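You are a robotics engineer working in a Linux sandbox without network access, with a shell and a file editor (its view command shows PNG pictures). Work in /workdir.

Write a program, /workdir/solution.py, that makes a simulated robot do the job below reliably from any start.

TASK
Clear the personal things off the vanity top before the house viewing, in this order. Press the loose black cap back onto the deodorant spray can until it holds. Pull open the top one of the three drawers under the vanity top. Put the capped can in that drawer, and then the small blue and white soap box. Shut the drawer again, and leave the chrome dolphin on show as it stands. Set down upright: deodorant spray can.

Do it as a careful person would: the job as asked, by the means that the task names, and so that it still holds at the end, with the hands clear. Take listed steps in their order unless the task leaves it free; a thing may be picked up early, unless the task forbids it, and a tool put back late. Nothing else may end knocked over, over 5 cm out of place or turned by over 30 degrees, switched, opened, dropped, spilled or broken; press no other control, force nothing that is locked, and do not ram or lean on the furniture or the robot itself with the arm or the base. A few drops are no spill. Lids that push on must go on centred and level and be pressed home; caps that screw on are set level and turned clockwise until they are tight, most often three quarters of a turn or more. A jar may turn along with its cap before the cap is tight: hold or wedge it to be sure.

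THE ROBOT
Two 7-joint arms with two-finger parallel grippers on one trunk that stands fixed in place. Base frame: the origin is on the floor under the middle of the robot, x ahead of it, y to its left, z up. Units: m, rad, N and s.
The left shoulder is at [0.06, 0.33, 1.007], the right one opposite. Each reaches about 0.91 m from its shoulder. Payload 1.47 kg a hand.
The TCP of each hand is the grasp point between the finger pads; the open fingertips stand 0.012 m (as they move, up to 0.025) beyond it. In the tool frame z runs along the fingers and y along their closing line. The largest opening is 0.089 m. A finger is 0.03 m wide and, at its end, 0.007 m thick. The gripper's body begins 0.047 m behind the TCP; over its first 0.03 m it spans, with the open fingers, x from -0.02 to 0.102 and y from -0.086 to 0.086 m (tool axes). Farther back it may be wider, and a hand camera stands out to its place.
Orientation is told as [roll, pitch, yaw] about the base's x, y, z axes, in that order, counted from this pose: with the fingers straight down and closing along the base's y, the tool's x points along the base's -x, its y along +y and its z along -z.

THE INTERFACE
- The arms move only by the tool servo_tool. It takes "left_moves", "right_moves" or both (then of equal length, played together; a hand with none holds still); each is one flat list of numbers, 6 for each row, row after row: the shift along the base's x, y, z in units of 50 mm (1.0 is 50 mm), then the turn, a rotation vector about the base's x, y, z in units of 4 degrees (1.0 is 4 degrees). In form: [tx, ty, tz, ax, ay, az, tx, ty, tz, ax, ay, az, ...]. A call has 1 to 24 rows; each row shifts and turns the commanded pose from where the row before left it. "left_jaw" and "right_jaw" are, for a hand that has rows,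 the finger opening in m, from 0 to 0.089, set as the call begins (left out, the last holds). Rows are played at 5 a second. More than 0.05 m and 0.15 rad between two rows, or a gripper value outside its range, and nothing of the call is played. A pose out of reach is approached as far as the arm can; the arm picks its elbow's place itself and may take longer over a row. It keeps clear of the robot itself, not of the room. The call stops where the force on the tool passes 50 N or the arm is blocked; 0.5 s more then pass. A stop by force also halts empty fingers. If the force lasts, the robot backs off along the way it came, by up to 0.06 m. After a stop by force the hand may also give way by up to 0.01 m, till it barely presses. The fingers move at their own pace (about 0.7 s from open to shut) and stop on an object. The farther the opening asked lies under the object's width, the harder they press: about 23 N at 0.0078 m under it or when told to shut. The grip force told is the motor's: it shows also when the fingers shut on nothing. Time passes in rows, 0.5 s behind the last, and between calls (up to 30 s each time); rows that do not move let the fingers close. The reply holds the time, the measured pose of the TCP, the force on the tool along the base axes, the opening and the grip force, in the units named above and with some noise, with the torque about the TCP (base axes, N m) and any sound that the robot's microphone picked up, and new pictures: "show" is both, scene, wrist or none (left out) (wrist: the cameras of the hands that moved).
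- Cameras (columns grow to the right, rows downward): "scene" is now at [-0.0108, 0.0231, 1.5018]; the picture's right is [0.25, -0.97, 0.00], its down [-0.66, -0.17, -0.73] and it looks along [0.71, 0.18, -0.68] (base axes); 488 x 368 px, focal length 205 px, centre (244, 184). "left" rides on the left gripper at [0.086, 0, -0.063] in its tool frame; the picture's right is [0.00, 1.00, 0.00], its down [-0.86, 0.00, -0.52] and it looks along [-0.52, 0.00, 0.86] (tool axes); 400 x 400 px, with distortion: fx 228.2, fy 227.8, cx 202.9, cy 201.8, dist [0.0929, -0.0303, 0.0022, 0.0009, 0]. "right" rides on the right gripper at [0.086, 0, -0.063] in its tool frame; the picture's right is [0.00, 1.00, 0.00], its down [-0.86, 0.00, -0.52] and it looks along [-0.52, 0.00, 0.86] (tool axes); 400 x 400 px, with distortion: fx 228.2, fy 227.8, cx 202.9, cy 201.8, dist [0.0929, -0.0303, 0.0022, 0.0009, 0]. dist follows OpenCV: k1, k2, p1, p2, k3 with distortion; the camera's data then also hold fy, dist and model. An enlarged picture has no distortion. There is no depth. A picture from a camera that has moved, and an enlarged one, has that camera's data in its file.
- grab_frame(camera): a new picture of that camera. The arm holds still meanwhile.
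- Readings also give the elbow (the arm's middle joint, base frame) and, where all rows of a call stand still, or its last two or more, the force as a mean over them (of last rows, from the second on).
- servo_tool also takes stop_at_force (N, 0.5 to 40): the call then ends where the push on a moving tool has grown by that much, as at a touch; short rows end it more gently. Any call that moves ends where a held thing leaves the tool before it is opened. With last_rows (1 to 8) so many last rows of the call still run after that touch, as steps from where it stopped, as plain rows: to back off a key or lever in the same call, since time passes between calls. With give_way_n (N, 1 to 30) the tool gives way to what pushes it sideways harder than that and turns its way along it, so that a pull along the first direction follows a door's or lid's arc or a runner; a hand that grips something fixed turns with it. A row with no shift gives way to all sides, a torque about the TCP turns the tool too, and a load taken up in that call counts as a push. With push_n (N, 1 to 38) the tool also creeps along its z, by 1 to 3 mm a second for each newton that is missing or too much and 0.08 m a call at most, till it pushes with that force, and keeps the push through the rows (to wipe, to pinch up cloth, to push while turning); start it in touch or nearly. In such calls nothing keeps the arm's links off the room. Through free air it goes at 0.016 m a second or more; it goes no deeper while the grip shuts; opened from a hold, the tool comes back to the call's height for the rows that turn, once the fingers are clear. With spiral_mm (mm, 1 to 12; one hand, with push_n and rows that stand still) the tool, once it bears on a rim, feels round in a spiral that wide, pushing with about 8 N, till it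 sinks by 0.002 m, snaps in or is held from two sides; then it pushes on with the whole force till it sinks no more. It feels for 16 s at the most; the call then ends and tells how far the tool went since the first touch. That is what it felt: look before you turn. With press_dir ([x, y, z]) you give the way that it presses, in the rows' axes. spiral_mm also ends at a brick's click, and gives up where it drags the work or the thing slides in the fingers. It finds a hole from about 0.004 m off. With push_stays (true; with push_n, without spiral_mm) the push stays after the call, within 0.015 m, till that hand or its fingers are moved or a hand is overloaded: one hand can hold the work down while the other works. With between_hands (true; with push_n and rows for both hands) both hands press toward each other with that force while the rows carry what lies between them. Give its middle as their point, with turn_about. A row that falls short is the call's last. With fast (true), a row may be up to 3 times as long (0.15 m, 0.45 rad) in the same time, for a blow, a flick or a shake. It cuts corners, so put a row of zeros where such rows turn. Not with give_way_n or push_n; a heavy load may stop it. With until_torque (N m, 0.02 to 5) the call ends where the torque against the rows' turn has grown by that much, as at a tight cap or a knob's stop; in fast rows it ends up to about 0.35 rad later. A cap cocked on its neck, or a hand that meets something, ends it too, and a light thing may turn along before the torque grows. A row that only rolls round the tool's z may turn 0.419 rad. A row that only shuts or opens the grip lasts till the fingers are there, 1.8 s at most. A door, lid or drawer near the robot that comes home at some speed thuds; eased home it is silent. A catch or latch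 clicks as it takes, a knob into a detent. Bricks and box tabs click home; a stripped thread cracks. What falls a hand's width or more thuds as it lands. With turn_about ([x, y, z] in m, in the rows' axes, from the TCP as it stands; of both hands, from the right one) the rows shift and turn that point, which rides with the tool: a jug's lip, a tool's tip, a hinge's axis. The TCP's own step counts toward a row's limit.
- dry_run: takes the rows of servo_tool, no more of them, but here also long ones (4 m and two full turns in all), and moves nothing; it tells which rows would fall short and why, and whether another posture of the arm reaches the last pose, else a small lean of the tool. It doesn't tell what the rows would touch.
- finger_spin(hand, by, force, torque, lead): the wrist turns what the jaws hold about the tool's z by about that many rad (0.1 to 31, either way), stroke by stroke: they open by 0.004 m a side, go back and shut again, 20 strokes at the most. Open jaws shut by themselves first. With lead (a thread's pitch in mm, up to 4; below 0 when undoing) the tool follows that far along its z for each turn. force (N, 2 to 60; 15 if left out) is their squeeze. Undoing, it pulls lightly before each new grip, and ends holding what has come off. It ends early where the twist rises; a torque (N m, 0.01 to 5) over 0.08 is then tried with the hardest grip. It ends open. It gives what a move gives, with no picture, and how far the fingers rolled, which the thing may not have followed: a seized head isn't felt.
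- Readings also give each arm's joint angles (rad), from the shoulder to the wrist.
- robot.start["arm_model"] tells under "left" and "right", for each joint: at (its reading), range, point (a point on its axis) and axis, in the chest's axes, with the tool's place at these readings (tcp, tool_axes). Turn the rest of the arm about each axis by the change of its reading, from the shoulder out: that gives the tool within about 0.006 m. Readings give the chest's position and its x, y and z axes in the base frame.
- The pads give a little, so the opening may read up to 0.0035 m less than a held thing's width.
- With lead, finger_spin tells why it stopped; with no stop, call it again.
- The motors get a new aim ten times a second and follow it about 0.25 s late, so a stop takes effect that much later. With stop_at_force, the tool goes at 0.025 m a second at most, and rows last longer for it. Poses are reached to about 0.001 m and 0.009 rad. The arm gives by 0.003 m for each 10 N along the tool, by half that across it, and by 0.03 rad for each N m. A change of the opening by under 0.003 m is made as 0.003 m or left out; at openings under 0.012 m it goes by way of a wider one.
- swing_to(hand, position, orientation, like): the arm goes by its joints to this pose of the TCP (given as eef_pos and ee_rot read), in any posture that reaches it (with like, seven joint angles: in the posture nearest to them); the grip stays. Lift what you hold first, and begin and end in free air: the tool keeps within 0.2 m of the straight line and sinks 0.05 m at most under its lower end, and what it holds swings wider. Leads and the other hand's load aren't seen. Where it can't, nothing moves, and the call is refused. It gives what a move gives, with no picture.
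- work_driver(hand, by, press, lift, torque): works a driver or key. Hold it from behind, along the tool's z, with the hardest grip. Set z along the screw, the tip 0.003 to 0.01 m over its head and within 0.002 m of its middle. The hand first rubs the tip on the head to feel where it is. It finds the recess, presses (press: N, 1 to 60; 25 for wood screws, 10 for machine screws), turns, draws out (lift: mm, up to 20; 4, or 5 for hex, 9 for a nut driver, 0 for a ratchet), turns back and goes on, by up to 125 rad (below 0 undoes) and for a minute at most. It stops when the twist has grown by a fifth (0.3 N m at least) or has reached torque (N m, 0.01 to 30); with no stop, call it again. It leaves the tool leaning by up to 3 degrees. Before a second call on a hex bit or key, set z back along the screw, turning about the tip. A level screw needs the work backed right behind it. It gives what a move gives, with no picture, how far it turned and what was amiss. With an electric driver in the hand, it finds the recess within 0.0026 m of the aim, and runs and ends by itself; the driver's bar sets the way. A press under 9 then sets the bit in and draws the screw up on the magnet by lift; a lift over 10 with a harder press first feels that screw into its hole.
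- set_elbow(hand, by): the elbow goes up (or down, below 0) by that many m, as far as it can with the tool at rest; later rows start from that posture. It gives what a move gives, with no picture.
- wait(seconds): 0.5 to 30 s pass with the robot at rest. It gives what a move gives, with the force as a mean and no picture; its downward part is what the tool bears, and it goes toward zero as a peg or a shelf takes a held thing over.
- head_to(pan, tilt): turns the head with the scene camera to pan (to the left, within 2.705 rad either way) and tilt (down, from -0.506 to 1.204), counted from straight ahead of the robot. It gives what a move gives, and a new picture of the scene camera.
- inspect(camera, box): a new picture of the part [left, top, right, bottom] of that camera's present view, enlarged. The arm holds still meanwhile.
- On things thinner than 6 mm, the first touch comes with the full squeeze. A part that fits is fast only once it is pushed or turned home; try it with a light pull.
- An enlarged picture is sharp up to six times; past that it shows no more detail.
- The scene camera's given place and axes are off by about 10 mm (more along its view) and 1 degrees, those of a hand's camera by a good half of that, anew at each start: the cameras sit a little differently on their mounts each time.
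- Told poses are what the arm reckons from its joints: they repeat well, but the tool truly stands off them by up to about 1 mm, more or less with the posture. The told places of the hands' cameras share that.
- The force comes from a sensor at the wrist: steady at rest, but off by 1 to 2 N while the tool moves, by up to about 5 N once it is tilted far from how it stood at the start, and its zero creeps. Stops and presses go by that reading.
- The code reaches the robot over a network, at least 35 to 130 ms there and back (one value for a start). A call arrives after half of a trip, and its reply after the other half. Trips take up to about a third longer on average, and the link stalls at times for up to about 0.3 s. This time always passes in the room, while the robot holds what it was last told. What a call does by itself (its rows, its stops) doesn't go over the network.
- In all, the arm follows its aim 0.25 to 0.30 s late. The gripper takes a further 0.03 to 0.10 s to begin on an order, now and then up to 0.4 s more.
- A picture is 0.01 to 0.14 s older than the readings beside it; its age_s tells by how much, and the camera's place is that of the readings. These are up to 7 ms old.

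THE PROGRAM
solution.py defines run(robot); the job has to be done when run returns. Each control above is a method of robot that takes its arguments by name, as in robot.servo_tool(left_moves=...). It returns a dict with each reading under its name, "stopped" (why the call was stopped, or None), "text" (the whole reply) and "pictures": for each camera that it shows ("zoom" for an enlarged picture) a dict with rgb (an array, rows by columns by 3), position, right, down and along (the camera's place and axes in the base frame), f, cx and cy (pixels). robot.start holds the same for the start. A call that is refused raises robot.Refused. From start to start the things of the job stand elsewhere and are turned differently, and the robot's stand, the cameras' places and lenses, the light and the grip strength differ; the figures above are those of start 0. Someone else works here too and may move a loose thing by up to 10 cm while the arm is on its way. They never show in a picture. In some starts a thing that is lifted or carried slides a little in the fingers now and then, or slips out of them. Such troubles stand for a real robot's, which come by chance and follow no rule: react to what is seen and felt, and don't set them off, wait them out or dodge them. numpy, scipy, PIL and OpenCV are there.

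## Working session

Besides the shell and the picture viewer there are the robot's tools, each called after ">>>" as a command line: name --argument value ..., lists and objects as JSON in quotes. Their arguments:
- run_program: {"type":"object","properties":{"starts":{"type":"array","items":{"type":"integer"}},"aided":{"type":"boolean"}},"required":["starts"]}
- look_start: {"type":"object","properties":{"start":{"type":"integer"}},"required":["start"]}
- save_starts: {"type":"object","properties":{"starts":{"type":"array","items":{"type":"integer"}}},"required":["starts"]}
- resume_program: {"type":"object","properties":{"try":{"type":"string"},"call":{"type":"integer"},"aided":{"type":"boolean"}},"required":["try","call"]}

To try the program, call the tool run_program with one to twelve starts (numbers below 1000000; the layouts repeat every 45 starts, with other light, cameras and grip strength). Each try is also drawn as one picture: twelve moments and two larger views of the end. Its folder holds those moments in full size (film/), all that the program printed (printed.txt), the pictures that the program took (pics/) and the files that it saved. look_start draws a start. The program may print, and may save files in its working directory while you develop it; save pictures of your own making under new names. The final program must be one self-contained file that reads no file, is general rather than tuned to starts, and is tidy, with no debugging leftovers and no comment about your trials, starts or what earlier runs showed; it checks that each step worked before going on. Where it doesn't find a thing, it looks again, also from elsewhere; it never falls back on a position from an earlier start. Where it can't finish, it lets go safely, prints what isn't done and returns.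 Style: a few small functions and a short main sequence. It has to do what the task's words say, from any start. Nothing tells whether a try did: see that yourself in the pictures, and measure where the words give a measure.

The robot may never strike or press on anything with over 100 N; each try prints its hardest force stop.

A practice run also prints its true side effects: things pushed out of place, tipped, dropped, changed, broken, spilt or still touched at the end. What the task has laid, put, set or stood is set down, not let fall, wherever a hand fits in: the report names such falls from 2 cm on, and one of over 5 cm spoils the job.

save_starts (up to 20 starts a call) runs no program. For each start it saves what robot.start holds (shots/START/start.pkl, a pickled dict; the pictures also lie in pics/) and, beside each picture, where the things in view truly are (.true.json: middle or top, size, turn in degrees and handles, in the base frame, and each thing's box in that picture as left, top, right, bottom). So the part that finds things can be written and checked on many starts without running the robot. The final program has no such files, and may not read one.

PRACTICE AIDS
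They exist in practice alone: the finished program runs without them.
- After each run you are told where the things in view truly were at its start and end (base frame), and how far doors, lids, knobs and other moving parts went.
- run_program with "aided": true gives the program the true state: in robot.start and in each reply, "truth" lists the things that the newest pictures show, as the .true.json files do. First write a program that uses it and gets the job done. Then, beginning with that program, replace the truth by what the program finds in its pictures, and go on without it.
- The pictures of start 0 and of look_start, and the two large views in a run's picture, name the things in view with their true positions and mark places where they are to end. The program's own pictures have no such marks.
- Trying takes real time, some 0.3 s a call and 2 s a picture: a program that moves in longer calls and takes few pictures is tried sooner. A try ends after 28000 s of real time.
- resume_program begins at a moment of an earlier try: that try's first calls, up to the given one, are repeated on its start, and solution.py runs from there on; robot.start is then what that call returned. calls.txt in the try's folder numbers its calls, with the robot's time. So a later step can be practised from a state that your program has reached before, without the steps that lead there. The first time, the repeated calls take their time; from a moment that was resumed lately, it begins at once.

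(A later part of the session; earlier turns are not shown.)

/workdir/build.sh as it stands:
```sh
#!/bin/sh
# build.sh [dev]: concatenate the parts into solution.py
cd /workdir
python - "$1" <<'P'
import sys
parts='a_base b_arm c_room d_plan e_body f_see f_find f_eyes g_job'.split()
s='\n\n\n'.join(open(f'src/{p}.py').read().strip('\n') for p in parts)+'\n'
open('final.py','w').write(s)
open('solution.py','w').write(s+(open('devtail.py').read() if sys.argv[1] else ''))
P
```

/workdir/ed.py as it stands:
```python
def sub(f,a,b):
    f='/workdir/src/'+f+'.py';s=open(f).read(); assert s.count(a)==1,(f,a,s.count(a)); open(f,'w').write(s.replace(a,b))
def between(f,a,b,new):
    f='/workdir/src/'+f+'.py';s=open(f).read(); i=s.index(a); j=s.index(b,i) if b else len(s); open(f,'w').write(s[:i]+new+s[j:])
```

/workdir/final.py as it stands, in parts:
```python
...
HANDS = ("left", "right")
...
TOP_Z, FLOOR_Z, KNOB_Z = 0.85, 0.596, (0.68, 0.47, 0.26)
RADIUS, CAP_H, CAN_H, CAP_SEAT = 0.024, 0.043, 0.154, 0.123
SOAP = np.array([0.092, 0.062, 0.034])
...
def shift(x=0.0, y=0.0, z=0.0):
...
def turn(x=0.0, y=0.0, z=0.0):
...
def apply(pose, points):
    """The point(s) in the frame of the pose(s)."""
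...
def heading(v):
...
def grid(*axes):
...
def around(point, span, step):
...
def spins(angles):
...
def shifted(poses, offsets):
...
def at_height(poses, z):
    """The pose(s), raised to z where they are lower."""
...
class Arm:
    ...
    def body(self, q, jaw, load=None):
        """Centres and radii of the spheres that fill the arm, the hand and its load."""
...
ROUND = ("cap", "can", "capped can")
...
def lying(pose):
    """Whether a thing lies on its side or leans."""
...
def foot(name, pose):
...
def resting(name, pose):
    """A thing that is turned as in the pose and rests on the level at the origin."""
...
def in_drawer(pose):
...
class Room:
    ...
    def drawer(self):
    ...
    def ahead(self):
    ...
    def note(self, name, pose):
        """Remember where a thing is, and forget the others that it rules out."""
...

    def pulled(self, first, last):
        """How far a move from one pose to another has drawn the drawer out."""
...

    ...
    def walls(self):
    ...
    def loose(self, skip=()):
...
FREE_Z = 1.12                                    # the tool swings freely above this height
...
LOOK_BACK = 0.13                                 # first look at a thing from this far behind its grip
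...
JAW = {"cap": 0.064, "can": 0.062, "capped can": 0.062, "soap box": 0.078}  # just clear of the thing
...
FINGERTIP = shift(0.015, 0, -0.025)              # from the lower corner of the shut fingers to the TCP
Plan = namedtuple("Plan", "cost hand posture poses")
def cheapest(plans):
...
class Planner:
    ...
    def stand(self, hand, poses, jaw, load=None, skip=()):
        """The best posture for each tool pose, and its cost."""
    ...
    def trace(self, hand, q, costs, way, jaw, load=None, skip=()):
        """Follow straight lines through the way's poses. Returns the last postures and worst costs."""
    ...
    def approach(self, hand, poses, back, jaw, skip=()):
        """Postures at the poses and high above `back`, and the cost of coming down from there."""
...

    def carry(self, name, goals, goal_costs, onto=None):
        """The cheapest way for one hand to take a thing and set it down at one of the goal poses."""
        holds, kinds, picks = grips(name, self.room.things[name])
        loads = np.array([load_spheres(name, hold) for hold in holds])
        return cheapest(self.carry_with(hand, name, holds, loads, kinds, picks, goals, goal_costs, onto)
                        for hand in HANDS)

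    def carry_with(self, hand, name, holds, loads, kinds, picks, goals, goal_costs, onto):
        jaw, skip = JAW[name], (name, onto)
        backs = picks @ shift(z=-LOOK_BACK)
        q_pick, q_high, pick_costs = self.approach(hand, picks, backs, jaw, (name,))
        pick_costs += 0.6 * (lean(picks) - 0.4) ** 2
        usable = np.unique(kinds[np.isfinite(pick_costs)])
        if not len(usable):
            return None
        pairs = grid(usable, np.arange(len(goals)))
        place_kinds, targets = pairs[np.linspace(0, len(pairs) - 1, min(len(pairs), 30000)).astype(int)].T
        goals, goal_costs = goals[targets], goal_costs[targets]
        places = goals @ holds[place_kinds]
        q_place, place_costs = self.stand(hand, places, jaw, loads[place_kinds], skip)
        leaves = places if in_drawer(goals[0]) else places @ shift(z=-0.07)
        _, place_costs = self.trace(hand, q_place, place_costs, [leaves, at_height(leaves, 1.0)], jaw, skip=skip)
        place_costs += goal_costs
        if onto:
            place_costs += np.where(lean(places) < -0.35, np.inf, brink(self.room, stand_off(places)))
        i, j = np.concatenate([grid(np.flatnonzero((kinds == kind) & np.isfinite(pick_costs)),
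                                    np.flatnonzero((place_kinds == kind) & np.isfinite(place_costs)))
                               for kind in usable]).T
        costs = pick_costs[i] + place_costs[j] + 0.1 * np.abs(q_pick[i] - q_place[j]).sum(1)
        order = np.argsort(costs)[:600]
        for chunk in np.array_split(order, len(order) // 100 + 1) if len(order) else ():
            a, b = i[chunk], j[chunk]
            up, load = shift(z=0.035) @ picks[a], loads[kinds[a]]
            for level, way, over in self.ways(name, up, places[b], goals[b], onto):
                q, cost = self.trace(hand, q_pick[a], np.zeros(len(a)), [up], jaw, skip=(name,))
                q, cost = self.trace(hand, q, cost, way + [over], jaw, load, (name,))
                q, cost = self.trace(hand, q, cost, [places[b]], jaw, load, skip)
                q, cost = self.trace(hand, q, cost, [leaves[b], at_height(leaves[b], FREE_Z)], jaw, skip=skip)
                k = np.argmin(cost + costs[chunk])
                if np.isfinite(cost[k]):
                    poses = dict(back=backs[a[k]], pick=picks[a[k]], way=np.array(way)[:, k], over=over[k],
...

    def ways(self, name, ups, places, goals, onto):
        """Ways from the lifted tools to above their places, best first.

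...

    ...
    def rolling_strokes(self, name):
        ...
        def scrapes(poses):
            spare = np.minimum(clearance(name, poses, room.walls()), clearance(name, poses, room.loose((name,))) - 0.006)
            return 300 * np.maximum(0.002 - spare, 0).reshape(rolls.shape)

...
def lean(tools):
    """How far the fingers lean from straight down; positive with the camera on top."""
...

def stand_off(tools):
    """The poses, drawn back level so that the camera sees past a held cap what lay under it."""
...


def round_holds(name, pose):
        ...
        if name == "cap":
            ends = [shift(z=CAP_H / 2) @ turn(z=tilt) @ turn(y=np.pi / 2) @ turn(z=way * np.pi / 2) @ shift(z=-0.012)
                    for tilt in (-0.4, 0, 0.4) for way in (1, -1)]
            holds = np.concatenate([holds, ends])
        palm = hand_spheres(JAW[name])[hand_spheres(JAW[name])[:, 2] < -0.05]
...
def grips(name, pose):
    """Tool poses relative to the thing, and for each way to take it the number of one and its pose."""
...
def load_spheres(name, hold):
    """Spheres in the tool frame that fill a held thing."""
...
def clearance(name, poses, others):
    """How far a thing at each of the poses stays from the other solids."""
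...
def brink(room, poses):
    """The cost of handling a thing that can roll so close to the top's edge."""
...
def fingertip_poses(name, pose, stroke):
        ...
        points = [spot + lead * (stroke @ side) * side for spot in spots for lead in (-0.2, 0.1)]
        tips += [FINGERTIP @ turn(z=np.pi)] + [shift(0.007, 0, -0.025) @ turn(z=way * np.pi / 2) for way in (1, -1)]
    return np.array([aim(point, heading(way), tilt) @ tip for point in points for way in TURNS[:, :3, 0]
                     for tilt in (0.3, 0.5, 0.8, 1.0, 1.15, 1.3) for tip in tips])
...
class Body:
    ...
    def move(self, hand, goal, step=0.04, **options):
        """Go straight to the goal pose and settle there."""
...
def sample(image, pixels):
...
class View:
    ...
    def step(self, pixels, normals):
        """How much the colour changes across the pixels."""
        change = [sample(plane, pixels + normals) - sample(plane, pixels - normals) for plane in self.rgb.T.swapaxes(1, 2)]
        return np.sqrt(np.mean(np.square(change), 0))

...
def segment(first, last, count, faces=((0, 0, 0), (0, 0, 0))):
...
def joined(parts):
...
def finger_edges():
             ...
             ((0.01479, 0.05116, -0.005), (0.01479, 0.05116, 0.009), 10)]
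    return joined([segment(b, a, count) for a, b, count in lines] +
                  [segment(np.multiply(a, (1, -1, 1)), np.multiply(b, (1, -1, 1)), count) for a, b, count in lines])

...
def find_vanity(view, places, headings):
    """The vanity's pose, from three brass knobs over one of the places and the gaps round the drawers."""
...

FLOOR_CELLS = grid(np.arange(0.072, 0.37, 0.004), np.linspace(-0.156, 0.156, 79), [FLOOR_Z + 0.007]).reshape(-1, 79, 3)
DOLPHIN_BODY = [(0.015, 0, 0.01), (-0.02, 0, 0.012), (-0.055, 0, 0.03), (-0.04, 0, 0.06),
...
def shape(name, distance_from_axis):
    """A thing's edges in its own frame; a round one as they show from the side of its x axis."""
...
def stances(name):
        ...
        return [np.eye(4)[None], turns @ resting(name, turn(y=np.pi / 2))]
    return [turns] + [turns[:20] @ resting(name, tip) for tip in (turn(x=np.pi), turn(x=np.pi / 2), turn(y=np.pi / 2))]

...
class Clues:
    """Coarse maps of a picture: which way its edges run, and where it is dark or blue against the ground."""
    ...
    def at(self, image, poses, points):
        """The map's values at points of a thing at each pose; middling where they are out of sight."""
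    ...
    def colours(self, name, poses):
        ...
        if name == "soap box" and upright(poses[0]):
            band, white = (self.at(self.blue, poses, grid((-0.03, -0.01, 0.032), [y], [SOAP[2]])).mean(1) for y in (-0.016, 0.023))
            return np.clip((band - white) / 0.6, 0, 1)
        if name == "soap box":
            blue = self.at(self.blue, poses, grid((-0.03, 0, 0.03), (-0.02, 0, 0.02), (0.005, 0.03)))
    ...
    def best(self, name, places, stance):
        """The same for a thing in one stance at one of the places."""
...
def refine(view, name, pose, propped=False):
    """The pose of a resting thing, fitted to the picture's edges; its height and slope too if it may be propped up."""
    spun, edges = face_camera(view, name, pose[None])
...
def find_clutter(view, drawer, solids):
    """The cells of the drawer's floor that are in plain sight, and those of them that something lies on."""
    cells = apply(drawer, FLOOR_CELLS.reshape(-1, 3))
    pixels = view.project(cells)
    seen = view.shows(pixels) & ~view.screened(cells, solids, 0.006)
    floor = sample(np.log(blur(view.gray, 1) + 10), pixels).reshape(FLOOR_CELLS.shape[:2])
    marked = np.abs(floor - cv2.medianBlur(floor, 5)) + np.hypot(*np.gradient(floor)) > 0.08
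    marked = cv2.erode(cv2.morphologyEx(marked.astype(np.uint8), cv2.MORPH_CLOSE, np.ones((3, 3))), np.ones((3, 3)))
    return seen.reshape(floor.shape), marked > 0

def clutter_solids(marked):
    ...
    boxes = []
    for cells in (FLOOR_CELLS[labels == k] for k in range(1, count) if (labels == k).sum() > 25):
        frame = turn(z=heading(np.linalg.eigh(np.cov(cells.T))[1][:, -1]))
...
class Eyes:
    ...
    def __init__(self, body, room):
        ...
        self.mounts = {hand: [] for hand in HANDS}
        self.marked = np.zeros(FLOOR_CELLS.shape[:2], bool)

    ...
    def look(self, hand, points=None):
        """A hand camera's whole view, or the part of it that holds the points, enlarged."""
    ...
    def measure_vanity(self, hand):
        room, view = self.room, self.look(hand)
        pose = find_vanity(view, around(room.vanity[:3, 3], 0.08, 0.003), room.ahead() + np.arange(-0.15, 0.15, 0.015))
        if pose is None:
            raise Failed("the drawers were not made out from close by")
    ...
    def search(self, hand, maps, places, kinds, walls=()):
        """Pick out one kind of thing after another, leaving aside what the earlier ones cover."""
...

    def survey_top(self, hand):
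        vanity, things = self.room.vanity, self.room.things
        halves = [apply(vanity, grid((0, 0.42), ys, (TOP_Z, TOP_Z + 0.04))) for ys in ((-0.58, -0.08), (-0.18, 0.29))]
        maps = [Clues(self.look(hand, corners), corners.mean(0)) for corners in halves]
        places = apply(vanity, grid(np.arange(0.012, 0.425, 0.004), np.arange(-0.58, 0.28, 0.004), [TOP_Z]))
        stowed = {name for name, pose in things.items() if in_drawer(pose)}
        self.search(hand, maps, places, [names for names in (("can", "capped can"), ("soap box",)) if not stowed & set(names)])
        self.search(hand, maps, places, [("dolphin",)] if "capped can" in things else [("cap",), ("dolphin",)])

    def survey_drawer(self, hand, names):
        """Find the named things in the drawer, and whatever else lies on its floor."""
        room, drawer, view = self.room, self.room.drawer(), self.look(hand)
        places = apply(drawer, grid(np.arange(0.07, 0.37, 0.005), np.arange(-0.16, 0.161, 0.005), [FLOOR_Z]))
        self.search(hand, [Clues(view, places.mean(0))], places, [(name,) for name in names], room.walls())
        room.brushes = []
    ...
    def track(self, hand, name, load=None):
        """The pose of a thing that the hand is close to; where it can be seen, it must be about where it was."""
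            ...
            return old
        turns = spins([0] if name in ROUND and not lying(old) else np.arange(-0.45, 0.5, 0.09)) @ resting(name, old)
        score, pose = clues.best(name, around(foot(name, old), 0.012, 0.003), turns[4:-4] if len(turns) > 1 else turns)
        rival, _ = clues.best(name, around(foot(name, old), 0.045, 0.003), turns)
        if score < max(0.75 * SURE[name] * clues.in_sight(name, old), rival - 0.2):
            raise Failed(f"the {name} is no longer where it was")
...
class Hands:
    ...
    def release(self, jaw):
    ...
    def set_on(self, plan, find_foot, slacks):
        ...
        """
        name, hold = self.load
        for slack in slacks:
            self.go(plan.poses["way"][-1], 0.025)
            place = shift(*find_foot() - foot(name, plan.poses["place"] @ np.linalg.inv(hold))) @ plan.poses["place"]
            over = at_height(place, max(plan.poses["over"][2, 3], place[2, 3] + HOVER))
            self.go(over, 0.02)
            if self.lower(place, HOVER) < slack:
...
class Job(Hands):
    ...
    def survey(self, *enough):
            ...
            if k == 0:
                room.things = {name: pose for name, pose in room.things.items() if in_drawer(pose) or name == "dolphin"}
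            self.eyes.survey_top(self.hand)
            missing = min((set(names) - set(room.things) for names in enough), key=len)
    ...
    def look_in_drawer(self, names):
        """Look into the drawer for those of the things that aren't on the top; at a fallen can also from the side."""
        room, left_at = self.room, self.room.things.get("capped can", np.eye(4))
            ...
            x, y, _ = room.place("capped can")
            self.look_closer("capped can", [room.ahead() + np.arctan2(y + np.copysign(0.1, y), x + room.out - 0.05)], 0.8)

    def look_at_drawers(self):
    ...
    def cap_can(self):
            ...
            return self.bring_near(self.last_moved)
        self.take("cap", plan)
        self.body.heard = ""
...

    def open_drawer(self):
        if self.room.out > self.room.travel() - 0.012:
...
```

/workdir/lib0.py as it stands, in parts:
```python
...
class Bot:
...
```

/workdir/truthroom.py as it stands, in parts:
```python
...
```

```bash
cd /workdir && export OMP_NUM_THREADS=1 OPENBLAS_NUM_THREADS=1 && python - <<'E'
from ed import *
# planner: split carry_with, guard against no goals
between('d_plan','    def carry(self','    def ways(self','''    def carry(self, name, goals, goal_costs, onto=None):
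        """The cheapest way for one hand to take a thing and set it down at one of the goal poses."""
        return cheapest(self.carry_with(hand, name, goals, goal_costs, onto) for hand in HANDS if len(goals))

    def carry_with(self, hand, name, goals, goal_costs, onto):
        """Rate the ways to pick up and to set down singly, then try the best pairs that share a hold."""
        holds, kinds, picks = grips(name, self.room.things[name])
        loads, backs = np.array([load_spheres(name, hold) for hold in holds]), picks @ shift(z=-LOOK_BACK)
        q_pick, q_high, pick_costs = self.approach(hand, picks, backs, JAW[name], (name,))
        pick_costs += 0.6 * (lean(picks) - 0.4) ** 2
        usable = np.unique(kinds[np.isfinite(pick_costs)])
        if not len(usable):
            return None
        pairs = grid(usable, np.arange(len(goals)))
        held, targets = pairs[np.linspace(0, len(pairs) - 1, min(len(pairs), 30000)).astype(int)].T
        places = goals[targets] @ holds[held]
        q_place, place_costs = self.set_down(hand, name, places, loads[held], goals[0], onto)
        i, j = np.concatenate([grid(np.flatnonzero((kinds == kind) & np.isfinite(pick_costs)),
                                    np.flatnonzero((held == kind) & np.isfinite(place_costs)))
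                               for kind in usable]).T
        costs = pick_costs[i] + (place_costs + goal_costs[targets])[j] + 0.1 * np.abs(q_pick[i] - q_place[j]).sum(1)
        order = np.argsort(costs)[:600]
        for first in range(0, len(order), 100):
            batch = order[first:first + 100]
            a, b = i[batch], j[batch]
            poses = dict(back=backs[a], pick=picks[a], place=places[b], goal=goals[targets[b]])
            if plan := self.transfer(hand, name, q_pick[a], q_high[a], costs[batch], poses, loads[held[b]], onto):
                return plan
        return None

    def set_down(self, hand, name, places, loads, goal, onto):
        """Postures at the places, and the cost of leaving a load there and drawing the hand away."""
        jaw, skip, leaves = JAW[name], (name, onto), leaving(places, goal)
        q, costs = self.stand(hand, places, jaw, loads, skip)
        _, costs = self.trace(hand, q, costs, [leaves, at_height(leaves, 1.0)], jaw, skip=skip)
        if onto:
            costs += np.where(lean(places) < -0.35, np.inf, brink(self.room, stand_off(places)))
        return q, costs

    def transfer(self, hand, name, q_pick, q_high, costs, poses, loads, onto):
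        """The plan for whichever of these picks is best carried to its place, by the first way that allows any."""
        jaw, skip = JAW[name], (name, onto)
        ups, leaves = shift(z=0.035) @ poses["pick"], leaving(poses["place"], poses["goal"][0])
        lifted = self.trace(hand, q_pick, np.zeros(len(ups)), [ups], jaw, skip=(name,))
        for level, way, over in self.ways(name, ups, poses["place"], poses["goal"], onto):
            q, worst = self.trace(hand, *lifted, way + [over], jaw, loads, (name,))
            q, worst = self.trace(hand, q, worst, [poses["place"]], jaw, loads, skip)
            q, worst = self.trace(hand, q, worst, [leaves, at_height(leaves, FREE_Z)], jaw, skip=skip)
            k = np.argmin(costs + worst)
            if np.isfinite(worst[k]):
                poses = dict(poses, way=np.stack(way, 1), over=over, leave=leaves)
                return Plan(costs[k] + worst[k] + 2 * (level - TOP_Z), hand, q_high[k],
                            {key: choices[k] for key, choices in poses.items()})
        return None

''')
sub('d_plan','def stand_off(tools):','''def leaving(tools, goal):
    """Where the opened fingers go before they rise: back along themselves on the top, nowhere in the drawer."""
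    return tools if in_drawer(goal) else tools @ shift(z=-0.07)


def stand_off(tools):''')
sub('d_plan','''            spare = np.minimum(clearance(name, poses, room.walls()), clearance(name, poses, room.loose((name,))) - 0.006)
            return 300 * np.maximum(0.002 - spare, 0).reshape(rolls.shape)''','''            walls, things = clearance(name, poses, room.walls()), clearance(name, poses, room.loose((name,)))
            return 300 * np.maximum(0.002 - np.minimum(walls, things - 0.006), 0).reshape(rolls.shape)''')
sub('d_plan','''            ends = [shift(z=CAP_H / 2) @ turn(z=tilt) @ turn(y=np.pi / 2) @ turn(z=way * np.pi / 2) @ shift(z=-0.012)
                    for tilt in (-0.4, 0, 0.4) for way in (1, -1)]
            holds = np.concatenate([holds, ends])''','''            ends = [turn(z=tilt) @ turn(y=np.pi / 2) @ turn(z=way * np.pi / 2)
                    for tilt in (-0.4, 0, 0.4) for way in (1, -1)]
            holds = np.concatenate([holds, shift(z=CAP_H / 2) @ ends @ shift(z=-0.012)])''')
sub('d_plan','''        tips += [FINGERTIP @ turn(z=np.pi)] + [shift(0.007, 0, -0.025) @ turn(z=way * np.pi / 2) for way in (1, -1)]
''','''        sideways = [shift(0.007, 0, -0.025) @ turn(z=way * np.pi / 2) for way in (1, -1)]
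        tips += [FINGERTIP @ turn(z=np.pi)] + sideways
''')
sub('f_eyes','''        pose = find_vanity(view, around(room.vanity[:3, 3], 0.08, 0.003), room.ahead() + np.arange(-0.15, 0.15, 0.015))
''','''        headings = room.ahead() + np.arange(-0.15, 0.15, 0.015)
        pose = find_vanity(view, around(room.vanity[:3, 3], 0.08, 0.003), headings)
''')
between('f_eyes','    def survey_top','    def survey_drawer','''    def survey_top(self, hand):
        """Find on the top, in two enlarged halves, whatever is not known to be in the drawer."""
        vanity, things = self.room.vanity, self.room.things
        maps = []
        for ys in (-0.58, -0.08), (-0.18, 0.29):
            corners = apply(vanity, grid((0, 0.42), ys, (TOP_Z, TOP_Z + 0.04)))
            maps.append(Clues(self.look(hand, corners), corners.mean(0)))
        places = apply(vanity, grid(np.arange(0.012, 0.425, 0.004), np.arange(-0.58, 0.28, 0.004), [TOP_Z]))
        stowed = {name for name, pose in things.items() if in_drawer(pose)}
        kinds = [names for names in (("can", "capped can"), ("soap box",)) if stowed.isdisjoint(names)]
        self.search(hand, maps, places, kinds)
        self.search(hand, maps, places, [("dolphin",)] if "capped can" in things else [("cap",), ("dolphin",)])

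''')
sub('f_eyes','''        turns = spins([0] if name in ROUND and not lying(old) else np.arange(-0.45, 0.5, 0.09)) @ resting(name, old)
        score, pose = clues.best(name, around(foot(name, old), 0.012, 0.003), turns[4:-4] if len(turns) > 1 else turns)
        rival, _ = clues.best(name, around(foot(name, old), 0.045, 0.003), turns)
''','''        angles = np.zeros(1) if name in ROUND and not lying(old) else np.arange(-0.45, 0.5, 0.09)
        turns = spins(angles) @ resting(name, old)
        score, pose = clues.best(name, around(foot(name, old), 0.012, 0.003), turns[np.abs(angles) < 0.1])
        rival, _ = clues.best(name, around(foot(name, old), 0.045, 0.003), turns)
''')
sub('f_find','''FLOOR_CELLS = grid(np.arange(0.072, 0.37, 0.004), np.linspace(-0.156, 0.156, 79), [FLOOR_Z + 0.007]).reshape(-1, 79, 3)''','''FLOOR_CELLS = grid(np.linspace(0.072, 0.368, 75), np.linspace(-0.156, 0.156, 79), [FLOOR_Z + 0.007])
FLOOR_MAP = 75, 79''')
sub('f_find','cells = apply(drawer, FLOOR_CELLS.reshape(-1, 3))','cells = apply(drawer, FLOOR_CELLS)')
sub('f_find','.reshape(FLOOR_CELLS.shape[:2])','.reshape(FLOOR_MAP)')
sub('f_find','FLOOR_CELLS[labels == k]','FLOOR_CELLS[labels.ravel() == k]')
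sub('f_eyes','np.zeros(FLOOR_CELLS.shape[:2], bool)','np.zeros(FLOOR_MAP, bool)')
sub('f_find','''    marked = cv2.erode(cv2.morphologyEx(marked.astype(np.uint8), cv2.MORPH_CLOSE, np.ones((3, 3))), np.ones((3, 3)))
    return seen.reshape(floor.shape), marked > 0''','''    closed = cv2.morphologyEx(marked.astype(np.uint8), cv2.MORPH_CLOSE, np.ones((3, 3)))
    return seen.reshape(FLOOR_MAP), cv2.erode(closed, np.ones((3, 3))) > 0''')
sub('f_find','''    return [turns] + [turns[:20] @ resting(name, tip) for tip in (turn(x=np.pi), turn(x=np.pi / 2), turn(y=np.pi / 2))]''','''    tips = turn(x=np.pi), turn(x=np.pi / 2), turn(y=np.pi / 2)
    return [turns] + [turns[:20] @ resting(name, tip) for tip in tips]''')
sub('f_find','''            band, white = (self.at(self.blue, poses, grid((-0.03, -0.01, 0.032), [y], [SOAP[2]])).mean(1) for y in (-0.016, 0.023))
''','''            band, white = (self.at(self.blue, poses, grid((-0.03, -0.01, 0.032), [y], [SOAP[2]])).mean(1)
                           for y in (-0.016, 0.023))
''')
sub('f_find','''"""The pose of a resting thing, fitted to the picture's edges; its height and slope too if it may be propped up."""''','''"""A resting thing's pose, fitted to the picture's edges; its slope too if it may be propped up."""''')
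sub('f_see','''        change = [sample(plane, pixels + normals) - sample(plane, pixels - normals) for plane in self.rgb.T.swapaxes(1, 2)]
''','''        planes = np.moveaxis(self.rgb, 2, 0)
        change = [sample(plane, pixels + normals) - sample(plane, pixels - normals) for plane in planes]
''')
sub('f_see','''    return joined([segment(b, a, count) for a, b, count in lines] +
                  [segment(np.multiply(a, (1, -1, 1)), np.multiply(b, (1, -1, 1)), count) for a, b, count in lines])''','''    mirror = np.array([1, -1, 1])
    return joined([segment(b, a, count) for a, b, count in lines] +
                  [segment(mirror * a, mirror * b, count) for a, b, count in lines])''')
sub('g_job','''        name, hold = self.load
        for slack in slacks:
            self.go(plan.poses["way"][-1], 0.025)
            place = shift(*find_foot() - foot(name, plan.poses["place"] @ np.linalg.inv(hold))) @ plan.poses["place"]
''','''        name, hold = self.load
        planned_foot = foot(name, plan.poses["place"] @ np.linalg.inv(hold))
        for slack in slacks:
            self.go(plan.poses["way"][-1], 0.025)
            place = shifted(plan.poses["place"], find_foot() - planned_foot)
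''')
sub('g_job','''                room.things = {name: pose for name, pose in room.things.items() if in_drawer(pose) or name == "dolphin"}
''','''                room.forget_top()
''')
sub('c_room','    def pulled(self','''    def forget_top(self):
        """Forget the things that are to be cleared off the top, before looking for them anew."""
        self.things = {name: pose for name, pose in self.things.items() if in_drawer(pose) or name == "dolphin"}

    def pulled(self''')
sub('g_job','''"""Look into the drawer for those of the things that aren't on the top; at a fallen can also from the side."""''','''"""Look into the drawer for the things that aren't on the top; at a fallen can also from the side."""''')
sub('g_job','''            self.look_closer("capped can", [room.ahead() + np.arctan2(y + np.copysign(0.1, y), x + room.out - 0.05)], 0.8)
''','''            across = heading((x + room.out - 0.05, y + np.copysign(0.1, y)))
            self.look_closer("capped can", [room.ahead() + across], 0.8)
''')
between('g_job','        self.take("cap", plan)','    def open_drawer','''        return self.press_cap_on(plan)

    def press_cap_on(self, plan):
        """Set the cap on the can where the hand's camera sees it, and press until it is heard to snap."""
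        def seat():
            return apply(self.eyes.track(self.hand, "can", self.load), (0, 0, CAP_SEAT))

        self.take("cap", plan)
        self.body.heard = ""
        self.set_on(plan, seat, [0.006, 0.022])
        self.press(17)
        self.pressed_home = "snap" in self.body.heard
        self.release(JAW["cap"])
        self.room.note("capped can", self.room.things["can"])
        self.move(self.pose() @ shift(z=-0.07), 0.02)

''')
E
./build.sh dev; awk 'length>114 {print FILENAME":"FNR": "length": "$0}' src/*.py;  (timeout 570 python tjob.py 14 17 1 & timeout 570 python tjob.py 13 22 7; wait); grep -h "^ 1 \|^14\|^17\|^13\|^22\|^ 7" p0.txt p1.txt
```

```text
src/d_plan.py:142: 116:         costs = pick_costs[i] + (place_costs + goal_costs[targets])[j] + 0.1 * np.abs(q_pick[i] - q_place[j]).sum(1)
src/d_plan.py:162: 115:         """The plan for whichever of these picks is best carried to its place, by the first way that allows any."""
src/d_plan.py:180: 115:         A load keeps low, clear of the overhang and off the bare floor, and goes down where the drawer is emptiest.
src/f_find.py:82: 115:         parts += [ring(0.0217, top, 1)] * 2 + [ring(0.0233, z, 0) for z in (0.1225, 0.118, 0.005) if name != "cap"]
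14 | cap r c0.9 t+0.2 L0.18  rK0.20 | capped can r c3.5 t+1.1 E L0.03 +1.1 IN[0.14,-0.105,0.596] | soap box r c1.6 t+0.2 L0.03 +0.2 top[0.06,0.06,0.85] | soap box r c7.5 t-0.0 E L0.07 -0.0 IN[0.14,0.075,0.626] lK-0.00 18s
13 | cap r c5.3 t+1.1 L0.18  lK0.28 | capped can l c2.0 t+0.5 E L0.03 +0.5 IN[0.12,-0.105,0.596] | soap box l c1.3 t-0.0 E L0.04 -0.0 IN[0.16,0.075,0.596] lK0.00 20s
22 | cap r c1.5 t+1.1 L0.18  rK0.18 lR0.28 | capped can r c3.0 t+0.9 E L0.04 +0.9 IN[0.16,-0.105,0.596] | drag r c0.6 t+1.1[0.354,0.035,0.85]>[0.06,0.18,0.85] | soap box l c1.3 t-0.0 E L0.03 -0.0 IN[0.2,0.075,0.596] lR0.12 rK0.00 23s
17 | cap r c1.1 t-0.3 L0.18  rK0.18 lR0.28 | capped can r c2.0 t+0.5 E L0.03 +0.5 IN[0.12,-0.105,0.596] | soap box l c1.8 t+0.9 L0.04 +0.9 top[0.06,-0.3,0.85] | soap box r c1.4 t+0.2 E L0.04 +0.2 IN[0.16,0.075,0.596] lR0.12 rK0.00 32s
 7 | cap l c1.3 t+0.7 L0.18  lK0.24 lR0.28 | capped can l c2.1 t+0.7 E L0.03 +0.7 IN[0.12,-0.105,0.596] | soap box r c3.6 t+0.7 E L0.04 +0.7 IN[0.2,0.045,0.596] lR0.12 rK0.00 11s
 1 | can l c1.6 t+0.5 L0.03 +0.5 top[0.07,0.18,0.85] | cap l c4.6 t+0.9 L0.18  rK0.28 | capped can l c2.0 t+0.5 E L0.03 +0.5 IN[0.12,-0.105,0.596] | soap box l c1.4 t+0.5 E L0.03 +0.5 IN[0.16,0.075,0.596] rK0.00 16s
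14 | cap r c0.9 t+0.2 L0.18  rK0.20 | capped can r c3.5 t+1.1 E L0.03 +1.1 IN[0.14,-0.105,0.596] | soap box r c1.6 t+0.2 L0.03 +0.2 top[0.06,0.06,0.85] | soap box r c7.5 t-0.0 E L0.07 -0.0 IN[0.14,0.075,0.626] lK-0.00 21s
22 | cap r c1.5 t+1.1 L0.18  rK0.18 lR0.28 | capped can r c3.0 t+0.9 E L0.04 +0.9 IN[0.16,-0.105,0.596] | drag r c0.6 t+1.1[0.354,0.035,0.85]>[0.06,0.18,0.85] | soap box l c1.3 t-0.0 E L0.03 -0.0 IN[0.2,0.075,0.596] lR0.12 rK0.00 30s
 1 | can l c1.6 t+0.5 L0.03 +0.5 top[0.07,0.18,0.85] | cap l c4.6 t+0.9 L0.18  rK0.28 | capped can l c2.0 t+0.5 E L0.03 +0.5 IN[0.12,-0.105,0.596] | soap box l c1.4 t+0.5 E L0.03 +0.5 IN[0.16,0.075,0.596] rK0.00 20s
 7 | cap l c1.3 t+0.7 L0.18  lK0.24 lR0.28 | capped can l c2.1 t+0.7 E L0.03 +0.7 IN[0.12,-0.105,0.596] | soap box r c3.6 t+0.7 E L0.04 +0.7 IN[0.2,0.045,0.596] lR0.12 rK0.00 12s
13 | cap r c5.3 t+1.1 L0.18  lK0.28 | capped can l c2.0 t+0.5 E L0.03 +0.5 IN[0.12,-0.105,0.596] | soap box l c1.3 t-0.0 E L0.04 -0.0 IN[0.16,0.075,0.596] lK0.00 25s
17 | cap r c1.1 t-0.3 L0.18  rK0.18 lR0.28 | capped can r c2.0 t+0.5 E L0.03 +0.5 IN[0.12,-0.105,0.596] | soap box l c1.8 t+0.9 L0.04 +0.9 top[0.06,-0.3,0.85] | soap box r c1.4 t+0.2 E L0.04 +0.2 IN[0.16,0.075,0.596] lR0.12 rK0.00 37s
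```

```bash
cd /workdir && python - <<'E'
from ed import *
sub('d_plan','''        costs = pick_costs[i] + (place_costs + goal_costs[targets])[j] + 0.1 * np.abs(q_pick[i] - q_place[j]).sum(1)
''','''        costs = pick_costs[i] + place_costs[j] + goal_costs[targets[j]]
        costs += 0.1 * np.abs(q_pick[i] - q_place[j]).sum(1)
''')
sub('d_plan','''"""The plan for whichever of these picks is best carried to its place, by the first way that allows any."""''','''"""The plan for the pick that is best carried to its place, by the first way that allows any."""''')
sub('d_plan','''        A load keeps low, clear of the overhang and off the bare floor, and goes down where the drawer is emptiest.
''','''        A load keeps low, clear of the overhang and off the bare floor.
        It goes down into the drawer where that is emptiest.
''')
sub('f_find','''        parts += [ring(0.0217, top, 1)] * 2 + [ring(0.0233, z, 0) for z in (0.1225, 0.118, 0.005) if name != "cap"]
''','''        seams = () if name == "cap" else (0.1225, 0.118, 0.005)
        parts += [ring(0.0217, top, 1)] * 2 + [ring(0.0233, z, 0) for z in seams]
''')
E
./build.sh dev && python -c "import ast;ast.parse(open('solution.py').read())"
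```

```text
(no output)
```

>>> run_program --starts '[135,137,138,139,141,145,146,150,151,152,153,154]' --aided true

```text
start 135: the program ran to its end; ended at 677 s after 265 calls; force stops 0; side effects: none; picture: runs/036_start135/film.png
truly, at the start (base frame, m): deodorant can middle [0.84, -0.035, 0.927], turned 92.0 degrees; vanity top drawer middle [0.793, 0.06, 0.638], slid to 0.0 (shut 0.0, open 0.293); soap box middle [0.851, 0.136, 0.867], turned 96.0 degrees
truly, at the end (base frame, m): deodorant can middle [0.751, -0.044, 0.673], turned -163.0 degrees; vanity top drawer middle [0.793, 0.06, 0.638], slid to -0.0 (shut 0.0, open 0.293); soap box middle [0.792, 0.105, 0.613], turned 149.0 degrees
truly, parts that move: vanity top drawer slides from 0 (shut) to 293 (open) mm: 0 at the start, 0 to 273.7 on the way, -0 at the end; window basin hot tap turns from 0 (shut) to 90 (open) degrees: 0 at the start, 0 to 0 on the way, 0 at the end; vanity middle drawer slides from 0 (shut) to 293 (open) mm: 0 at the start, 0 to 0 on the way, 0 at the end; side basin cold tap turns from 0 (shut) to 90 (open) degrees: 0 at the start, 0 to 0 on the way, 0 at the end; side basin right door turns from 0 (shut) to 100 (open) degrees: 0 at the start, 0 to 0 on the way, 0 at the end
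 t 676.8 pics 64 real 1194

start 137: the program ran to its end; ended at 623 s after 254 calls; force stops 0; side effects: none; picture: runs/036_start137/film.png
truly, at the start (base frame, m): deodorant can middle [0.731, -0.236, 0.927], turned -169.0 degrees; vanity top drawer middle [0.743, 0.06, 0.638], slid to 0.0 (shut 0.0, open 0.293); soap box middle [0.874, 0.07, 0.867], turned -134.0 degrees
truly, at the end (base frame, m): deodorant can middle [0.703, -0.046, 0.673], turned -79.0 degrees; vanity top drawer middle [0.743, 0.06, 0.638], slid to -0.0 (shut 0.0, open 0.293); soap box middle [0.742, 0.135, 0.613], turned -75.0 degrees
truly, parts that move: vanity top drawer slides from 0 (shut) to 293 (open) mm: 0 at the start, 0 to 273.7 on the way, -0 at the end; side basin cold tap turns from 0 (shut) to 90 (open) degrees: 0 at the start, 0 to 0 on the way, 0 at the end; vanity middle drawer slides from 0 (shut) to 293 (open) mm: 0 at the start, 0 to 0 on the way, 0 at the end; side basin hot tap turns from 0 (shut) to 90 (open) degrees: 0 at the start, 0 to 0 on the way, 0 at the end; side basin right door turns from 0 (shut) to 100 (open) degrees: 0 at the start, 0 to 0 on the way, 0 at the end
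 t 622.5 pics 50 real 1080

start 138: the program ran to its end; ended at 609 s after 245 calls; force stops 0; side effects: none; picture: runs/036_start138/film.png
truly, at the start (base frame, m): deodorant can middle [0.676, -0.093, 0.927], turned -56.0 degrees; vanity top drawer middle [0.743, 0.01, 0.638], slid to 0.0 (shut 0.0, open 0.293); soap box middle [0.907, 0.03, 0.867], turned 88.0 degrees
truly, at the end (base frame, m): deodorant can middle [0.702, -0.093, 0.673], turned 19.0 degrees; vanity top drawer middle [0.743, 0.01, 0.638], slid to 0.0 (shut 0.0, open 0.293); soap box middle [0.742, 0.085, 0.613], turned 120.0 degrees
truly, parts that move: vanity top drawer slides from 0 (shut) to 293 (open) mm: 0 at the start, 0 to 277.4 on the way, 0 at the end; window basin hot tap turns from 0 (shut) to 90 (open) degrees: 0 at the start, 0 to 0 on the way, 0 at the end; side basin cold tap turns from 0 (shut) to 90 (open) degrees: 0 at the start, 0 to 0 on the way, 0 at the end; vanity middle drawer slides from 0 (shut) to 293 (open) mm: 0 at the start, 0 to 0 on the way, 0 at the end; side basin hot tap turns from 0 (shut) to 90 (open) degrees: 0 at the start, 0 to 0 on the way, 0 at the end; side basin right door turns from 0 (shut) to 100 (open) degrees: 0 at the start, 0 to 0 on the way, 0 at the end
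 t 609.2 pics 50 real 1080

start 139: the program ran to its end; ended at 538 s after 227 calls; force stops 0; side effects: none; picture: runs/036_start139/film.png
truly, at the start (base frame, m): deodorant can middle [0.815, 0.103, 0.927], turned -84.0 degrees; vanity top drawer middle [0.693, 0.06, 0.638], slid to 0.0 (shut 0.0, open 0.293); soap box middle [0.597, 0.109, 0.867], turned -15.0 degrees; lid middle [0.68, -0.15, 0.871], turned 180.0 degrees
truly, at the end (base frame, m): deodorant can middle [0.651, -0.045, 0.673], turned 141.0 degrees; vanity top drawer middle [0.693, 0.06, 0.638], slid to -0.0 (shut 0.0, open 0.293); soap box middle [0.715, 0.134, 0.613], turned -45.0 degrees
truly, parts that move: vanity top drawer slides from 0 (shut) to 293 (open) mm: 0 at the start, 0 to 276.5 on the way, -0 at the end; side basin cold tap turns from 0 (shut) to 90 (open) degrees: 0 at the start, 0 to 0 on the way, 0 at the end; side basin hot tap turns from 0 (shut) to 90 (open) degrees: 0 at the start, 0 to 0 on the way, 0 at the end; vanity middle drawer slides from 0 (shut) to 293 (open) mm: 0 at the start, 0 to 0 on the way, 0 at the end; side basin right door turns from 0 (shut) to 100 (open) degrees: 0 at the start, 0 to 0 on the way, 0 at the end
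 t 537.8 pics 43 real 979

start 141: the program ran to its end; ended at 555 s after 229 calls; force stops 0; side effects: none; picture: runs/036_start141/film.png
truly, at the start (base frame, m): deodorant can middle [0.791, 0.012, 0.927], turned -43.0 degrees; vanity top drawer middle [0.743, 0.06, 0.638], slid to 0.0 (shut 0.0, open 0.293); soap box middle [0.772, 0.216, 0.867], turned 151.0 degrees
truly, at the end (base frame, m): deodorant can middle [0.703, -0.042, 0.673], turned -114.0 degrees; vanity top drawer middle [0.743, 0.06, 0.638], slid to -0.0 (shut 0.0, open 0.293); soap box middle [0.742, 0.137, 0.613], turned 43.0 degrees
truly, parts that move: vanity top drawer slides from 0 (shut) to 293 (open) mm: 0 at the start, 0 to 275.4 on the way, -0 at the end; side basin cold tap turns from 0 (shut) to 90 (open) degrees: 0 at the start, 0 to 0 on the way, 0 at the end; vanity middle drawer slides from 0 (shut) to 293 (open) mm: 0 at the start, 0 to 0 on the way, 0 at the end; side basin right door turns from 0 (shut) to 100 (open) degrees: 0 at the start, 0 to 0 on the way, 0 at the end
 t 554.8 pics 43 real 1004

start 145: the program ran to its end; ended at 564 s after 230 calls; force stops 0; side effects: none; picture: runs/036_start145/film.png
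truly, at the start (base frame, m): deodorant can middle [0.804, 0.06, 0.927], turned 88.0 degrees; vanity top drawer middle [0.693, 0.01, 0.638], slid to 0.0 (shut 0.0, open 0.293); soap box middle [0.582, -0.093, 0.867], turned -61.0 degrees
truly, at the end (base frame, m): deodorant can middle [0.65, -0.097, 0.673], turned 12.0 degrees; vanity top drawer middle [0.693, 0.01, 0.638], slid to 0.0 (shut 0.0, open 0.293); soap box middle [0.714, 0.082, 0.613], turned -46.0 degrees
truly, parts that move: vanity top drawer slides from 0 (shut) to 293 (open) mm: 0 at the start, 0 to 276.8 on the way, 0 at the end; side basin cold tap turns from 0 (shut) to 90 (open) degrees: 0 at the start, 0 to 0 on the way, 0 at the end; side basin hot tap turns from 0 (shut) to 90 (open) degrees: 0 at the start, 0 to 0 on the way, 0 at the end; vanity middle drawer slides from 0 (shut) to 293 (open) mm: 0 at the start, 0 to 0 on the way, 0 at the end; side basin right door turns from 0 (shut) to 100 (open) degrees: 0 at the start, 0 to 0 on the way, 0 at the end
 t 563.9 pics 43 real 1007

start 146: the program ran to its end; ended at 729 s after 286 calls; force stops 0; side effects: none; picture: runs/036_start146/film.png
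truly, at the start (base frame, m): deodorant can middle [0.741, -0.25, 0.927], turned -6.0 degrees; vanity top drawer middle [0.743, 0.06, 0.638], slid to 0.0 (shut 0.0, open 0.293); soap box middle [0.822, 0.092, 0.867], turned -89.0 degrees; window basin hot tap middle [0.355, -0.878, 0.919], turned to 0.0 degrees (shut 0.0, open 90.0)
truly, at the end (base frame, m): deodorant can middle [0.721, -0.044, 0.673], turned -51.0 degrees; vanity top drawer middle [0.743, 0.06, 0.638], slid to -0.0 (shut 0.0, open 0.293); soap box middle [0.722, 0.135, 0.613], turned -31.0 degrees
truly, parts that move: vanity top drawer slides from 0 (shut) to 293 (open) mm: 0 at the start, 0 to 273.8 on the way, -0 at the end; window basin hot tap turns from 0 (shut) to 90 (open) degrees: 0 at the start, 0 to 0 on the way, 0 at the end; side basin cold tap turns from 0 (shut) to 90 (open) degrees: 0 at the start, 0 to 0 on the way, 0 at the end; vanity middle drawer slides from 0 (shut) to 293 (open) mm: 0 at the start, 0 to 0 on the way, 0 at the end; side basin right door turns from 0 (shut) to 100 (open) degrees: 0 at the start, 0 to 0 on the way, 0 at the end
 t 728.8 pics 64 real 1192

start 150: the program ran to its end; ended at 527 s after 213 calls; force stops 0; side effects: none; picture: runs/036_start150/film.png
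truly, at the start (base frame, m): deodorant can middle [0.579, -0.083, 0.927], turned 151.0 degrees; vanity top drawer middle [0.693, 0.06, 0.638], slid to 0.0 (shut 0.0, open 0.293); soap box middle [0.805, 0.033, 0.867], turned 134.0 degrees
truly, at the end (base frame, m): deodorant can middle [0.632, -0.045, 0.673], turned 76.0 degrees; vanity top drawer middle [0.693, 0.06, 0.638], slid to -0.0 (shut 0.0, open 0.293); soap box middle [0.713, 0.134, 0.613], turned -105.0 degrees
truly, parts that move: vanity top drawer slides from 0 (shut) to 293 (open) mm: 0 at the start, 0 to 274.8 on the way, -0 at the end; vanity middle drawer slides from 0 (shut) to 293 (open) mm: 0 at the start, 0 to 0 on the way, 0 at the end; side basin right door turns from 0 (shut) to 100 (open) degrees: 0 at the start, 0 to 0 on the way, 0 at the end
 t 526.8 pics 43 real 952

start 151: the program ran to its end; ended at 541 s after 229 calls; force stops 0; side effects: none; picture: runs/036_start151/film.png
truly, at the start (base frame, m): deodorant can middle [0.852, 0.052, 0.927], turned -114.0 degrees; vanity top drawer middle [0.743, 0.06, 0.638], slid to 0.0 (shut 0.0, open 0.293); soap box middle [0.788, 0.177, 0.867], turned -133.0 degrees
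truly, at the end (base frame, m): deodorant can middle [0.723, -0.047, 0.673], turned -174.0 degrees; vanity top drawer middle [0.743, 0.06, 0.638], slid to -0.0 (shut 0.0, open 0.293); soap box middle [0.743, 0.133, 0.613], turned -75.0 degrees
truly, parts that move: vanity top drawer slides from 0 (shut) to 293 (open) mm: 0 at the start, 0 to 273.8 on the way, -0 at the end; side basin cold tap turns from 0 (shut) to 90 (open) degrees: 0 at the start, 0 to 0 on the way, 0 at the end; vanity middle drawer slides from 0 (shut) to 293 (open) mm: 0 at the start, 0 to 0 on the way, 0 at the end; side basin right door turns from 0 (shut) to 100 (open) degrees: 0 at the start, 0 to 0 on the way, 0 at the end
 t 540.8 pics 43 real 881

start 152: the program ran to its end; ended at 589 s after 247 calls; force stops 0; side effects: none; picture: runs/036_start152/film.png
truly, at the start (base frame, m): deodorant can middle [0.643, -0.068, 0.927], turned -106.0 degrees; vanity top drawer middle [0.693, 0.06, 0.638], slid to 0.0 (shut 0.0, open 0.293); soap box middle [0.84, 0.06, 0.867], turned -54.0 degrees; lid middle [0.68, -0.15, 0.871], turned 180.0 degrees
truly, at the end (base frame, m): deodorant can middle [0.651, -0.043, 0.673], turned -39.0 degrees; vanity top drawer middle [0.693, 0.06, 0.638], slid to -0.0 (shut 0.0, open 0.293); soap box middle [0.731, 0.138, 0.613], turned 59.0 degrees
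truly, parts that move: vanity top drawer slides from 0 (shut) to 293 (open) mm: 0 at the start, 0 to 274.6 on the way, -0 at the end; vanity middle drawer slides from 0 (shut) to 293 (open) mm: 0 at the start, 0 to 0 on the way, 0 at the end; side basin cold tap turns from 0 (shut) to 90 (open) degrees: 0 at the start, 0 to 0 on the way, 0 at the end; side basin hot tap turns from 0 (shut) to 90 (open) degrees: 0 at the start, 0 to 0 on the way, 0 at the end; side basin right door turns from 0 (shut) to 100 (open) degrees: 0 at the start, 0 to 0 on the way, 0 at the end
 STOP 353.5 stopped in row 11 (left hand): the held thing left the tool; the commanded pose is now the measured one
 trouble 353.5 #38 the soap box slipped out of the fingers
 t 588.5 pics 54 real 1077

start 153: the program ran to its end; ended at 521 s after 220 calls; force stops 0; side effects: none; picture: runs/036_start153/film.png
truly, at the start (base frame, m): deodorant can middle [0.806, -0.139, 0.927], turned 13.0 degrees; vanity top drawer middle [0.743, 0.01, 0.638], slid to 0.0 (shut 0.0, open 0.293); soap box middle [0.775, 0.174, 0.867], turned 21.0 degrees
truly, at the end (base frame, m): deodorant can middle [0.68, -0.093, 0.673], turned 133.0 degrees; vanity top drawer middle [0.743, 0.01, 0.638], slid to 0.0003 (shut 0.0, open 0.293); soap box middle [0.763, 0.086, 0.613], turned 90.0 degrees
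truly, parts that move: vanity top drawer slides from 0 (shut) to 293 (open) mm: 0 at the start, 0 to 273.6 on the way, 0.3 at the end; side basin cold tap turns from 0 (shut) to 90 (open) degrees: 0 at the start, 0 to 0 on the way, 0 at the end; vanity middle drawer slides from 0 (shut) to 293 (open) mm: 0 at the start, 0 to 0 on the way, 0 at the end; side basin right door turns from 0 (shut) to 100 (open) degrees: 0 at the start, 0 to 0 on the way, 0 at the end
 t 521.4 pics 43 real 980

start 154: the program ran to its end; ended at 555 s after 223 calls; force stops 0; side effects: none; picture: runs/036_start154/film.png
truly, at the start (base frame, m): deodorant can middle [0.615, 0.027, 0.927], turned 91.0 degrees; vanity top drawer middle [0.693, 0.06, 0.638], slid to 0.0 (shut 0.0, open 0.293); soap box middle [0.615, 0.186, 0.867], turned 82.0 degrees; lid middle [0.68, -0.15, 0.871], turned 180.0 degrees
truly, at the end (base frame, m): deodorant can middle [0.649, -0.044, 0.673], turned 16.0 degrees; vanity top drawer middle [0.693, 0.06, 0.638], slid to -0.0 (shut 0.0, open 0.293); soap box middle [0.712, 0.135, 0.613], turned 74.0 degrees
truly, parts that move: vanity top drawer slides from 0 (shut) to 293 (open) mm: 0 at the start, 0 to 275.6 on the way, -0 at the end; vanity middle drawer slides from 0 (shut) to 293 (open) mm: 0 at the start, 0 to 0 on the way, 0 at the end; side basin cold tap turns from 0 (shut) to 90 (open) degrees: 0 at the start, 0 to 0 on the way, 0 at the end; side basin right door turns from 0 (shut) to 100 (open) degrees: 0 at the start, 0 to 0 on the way, 0 at the end
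 t 554.7 pics 43 real 1007
```

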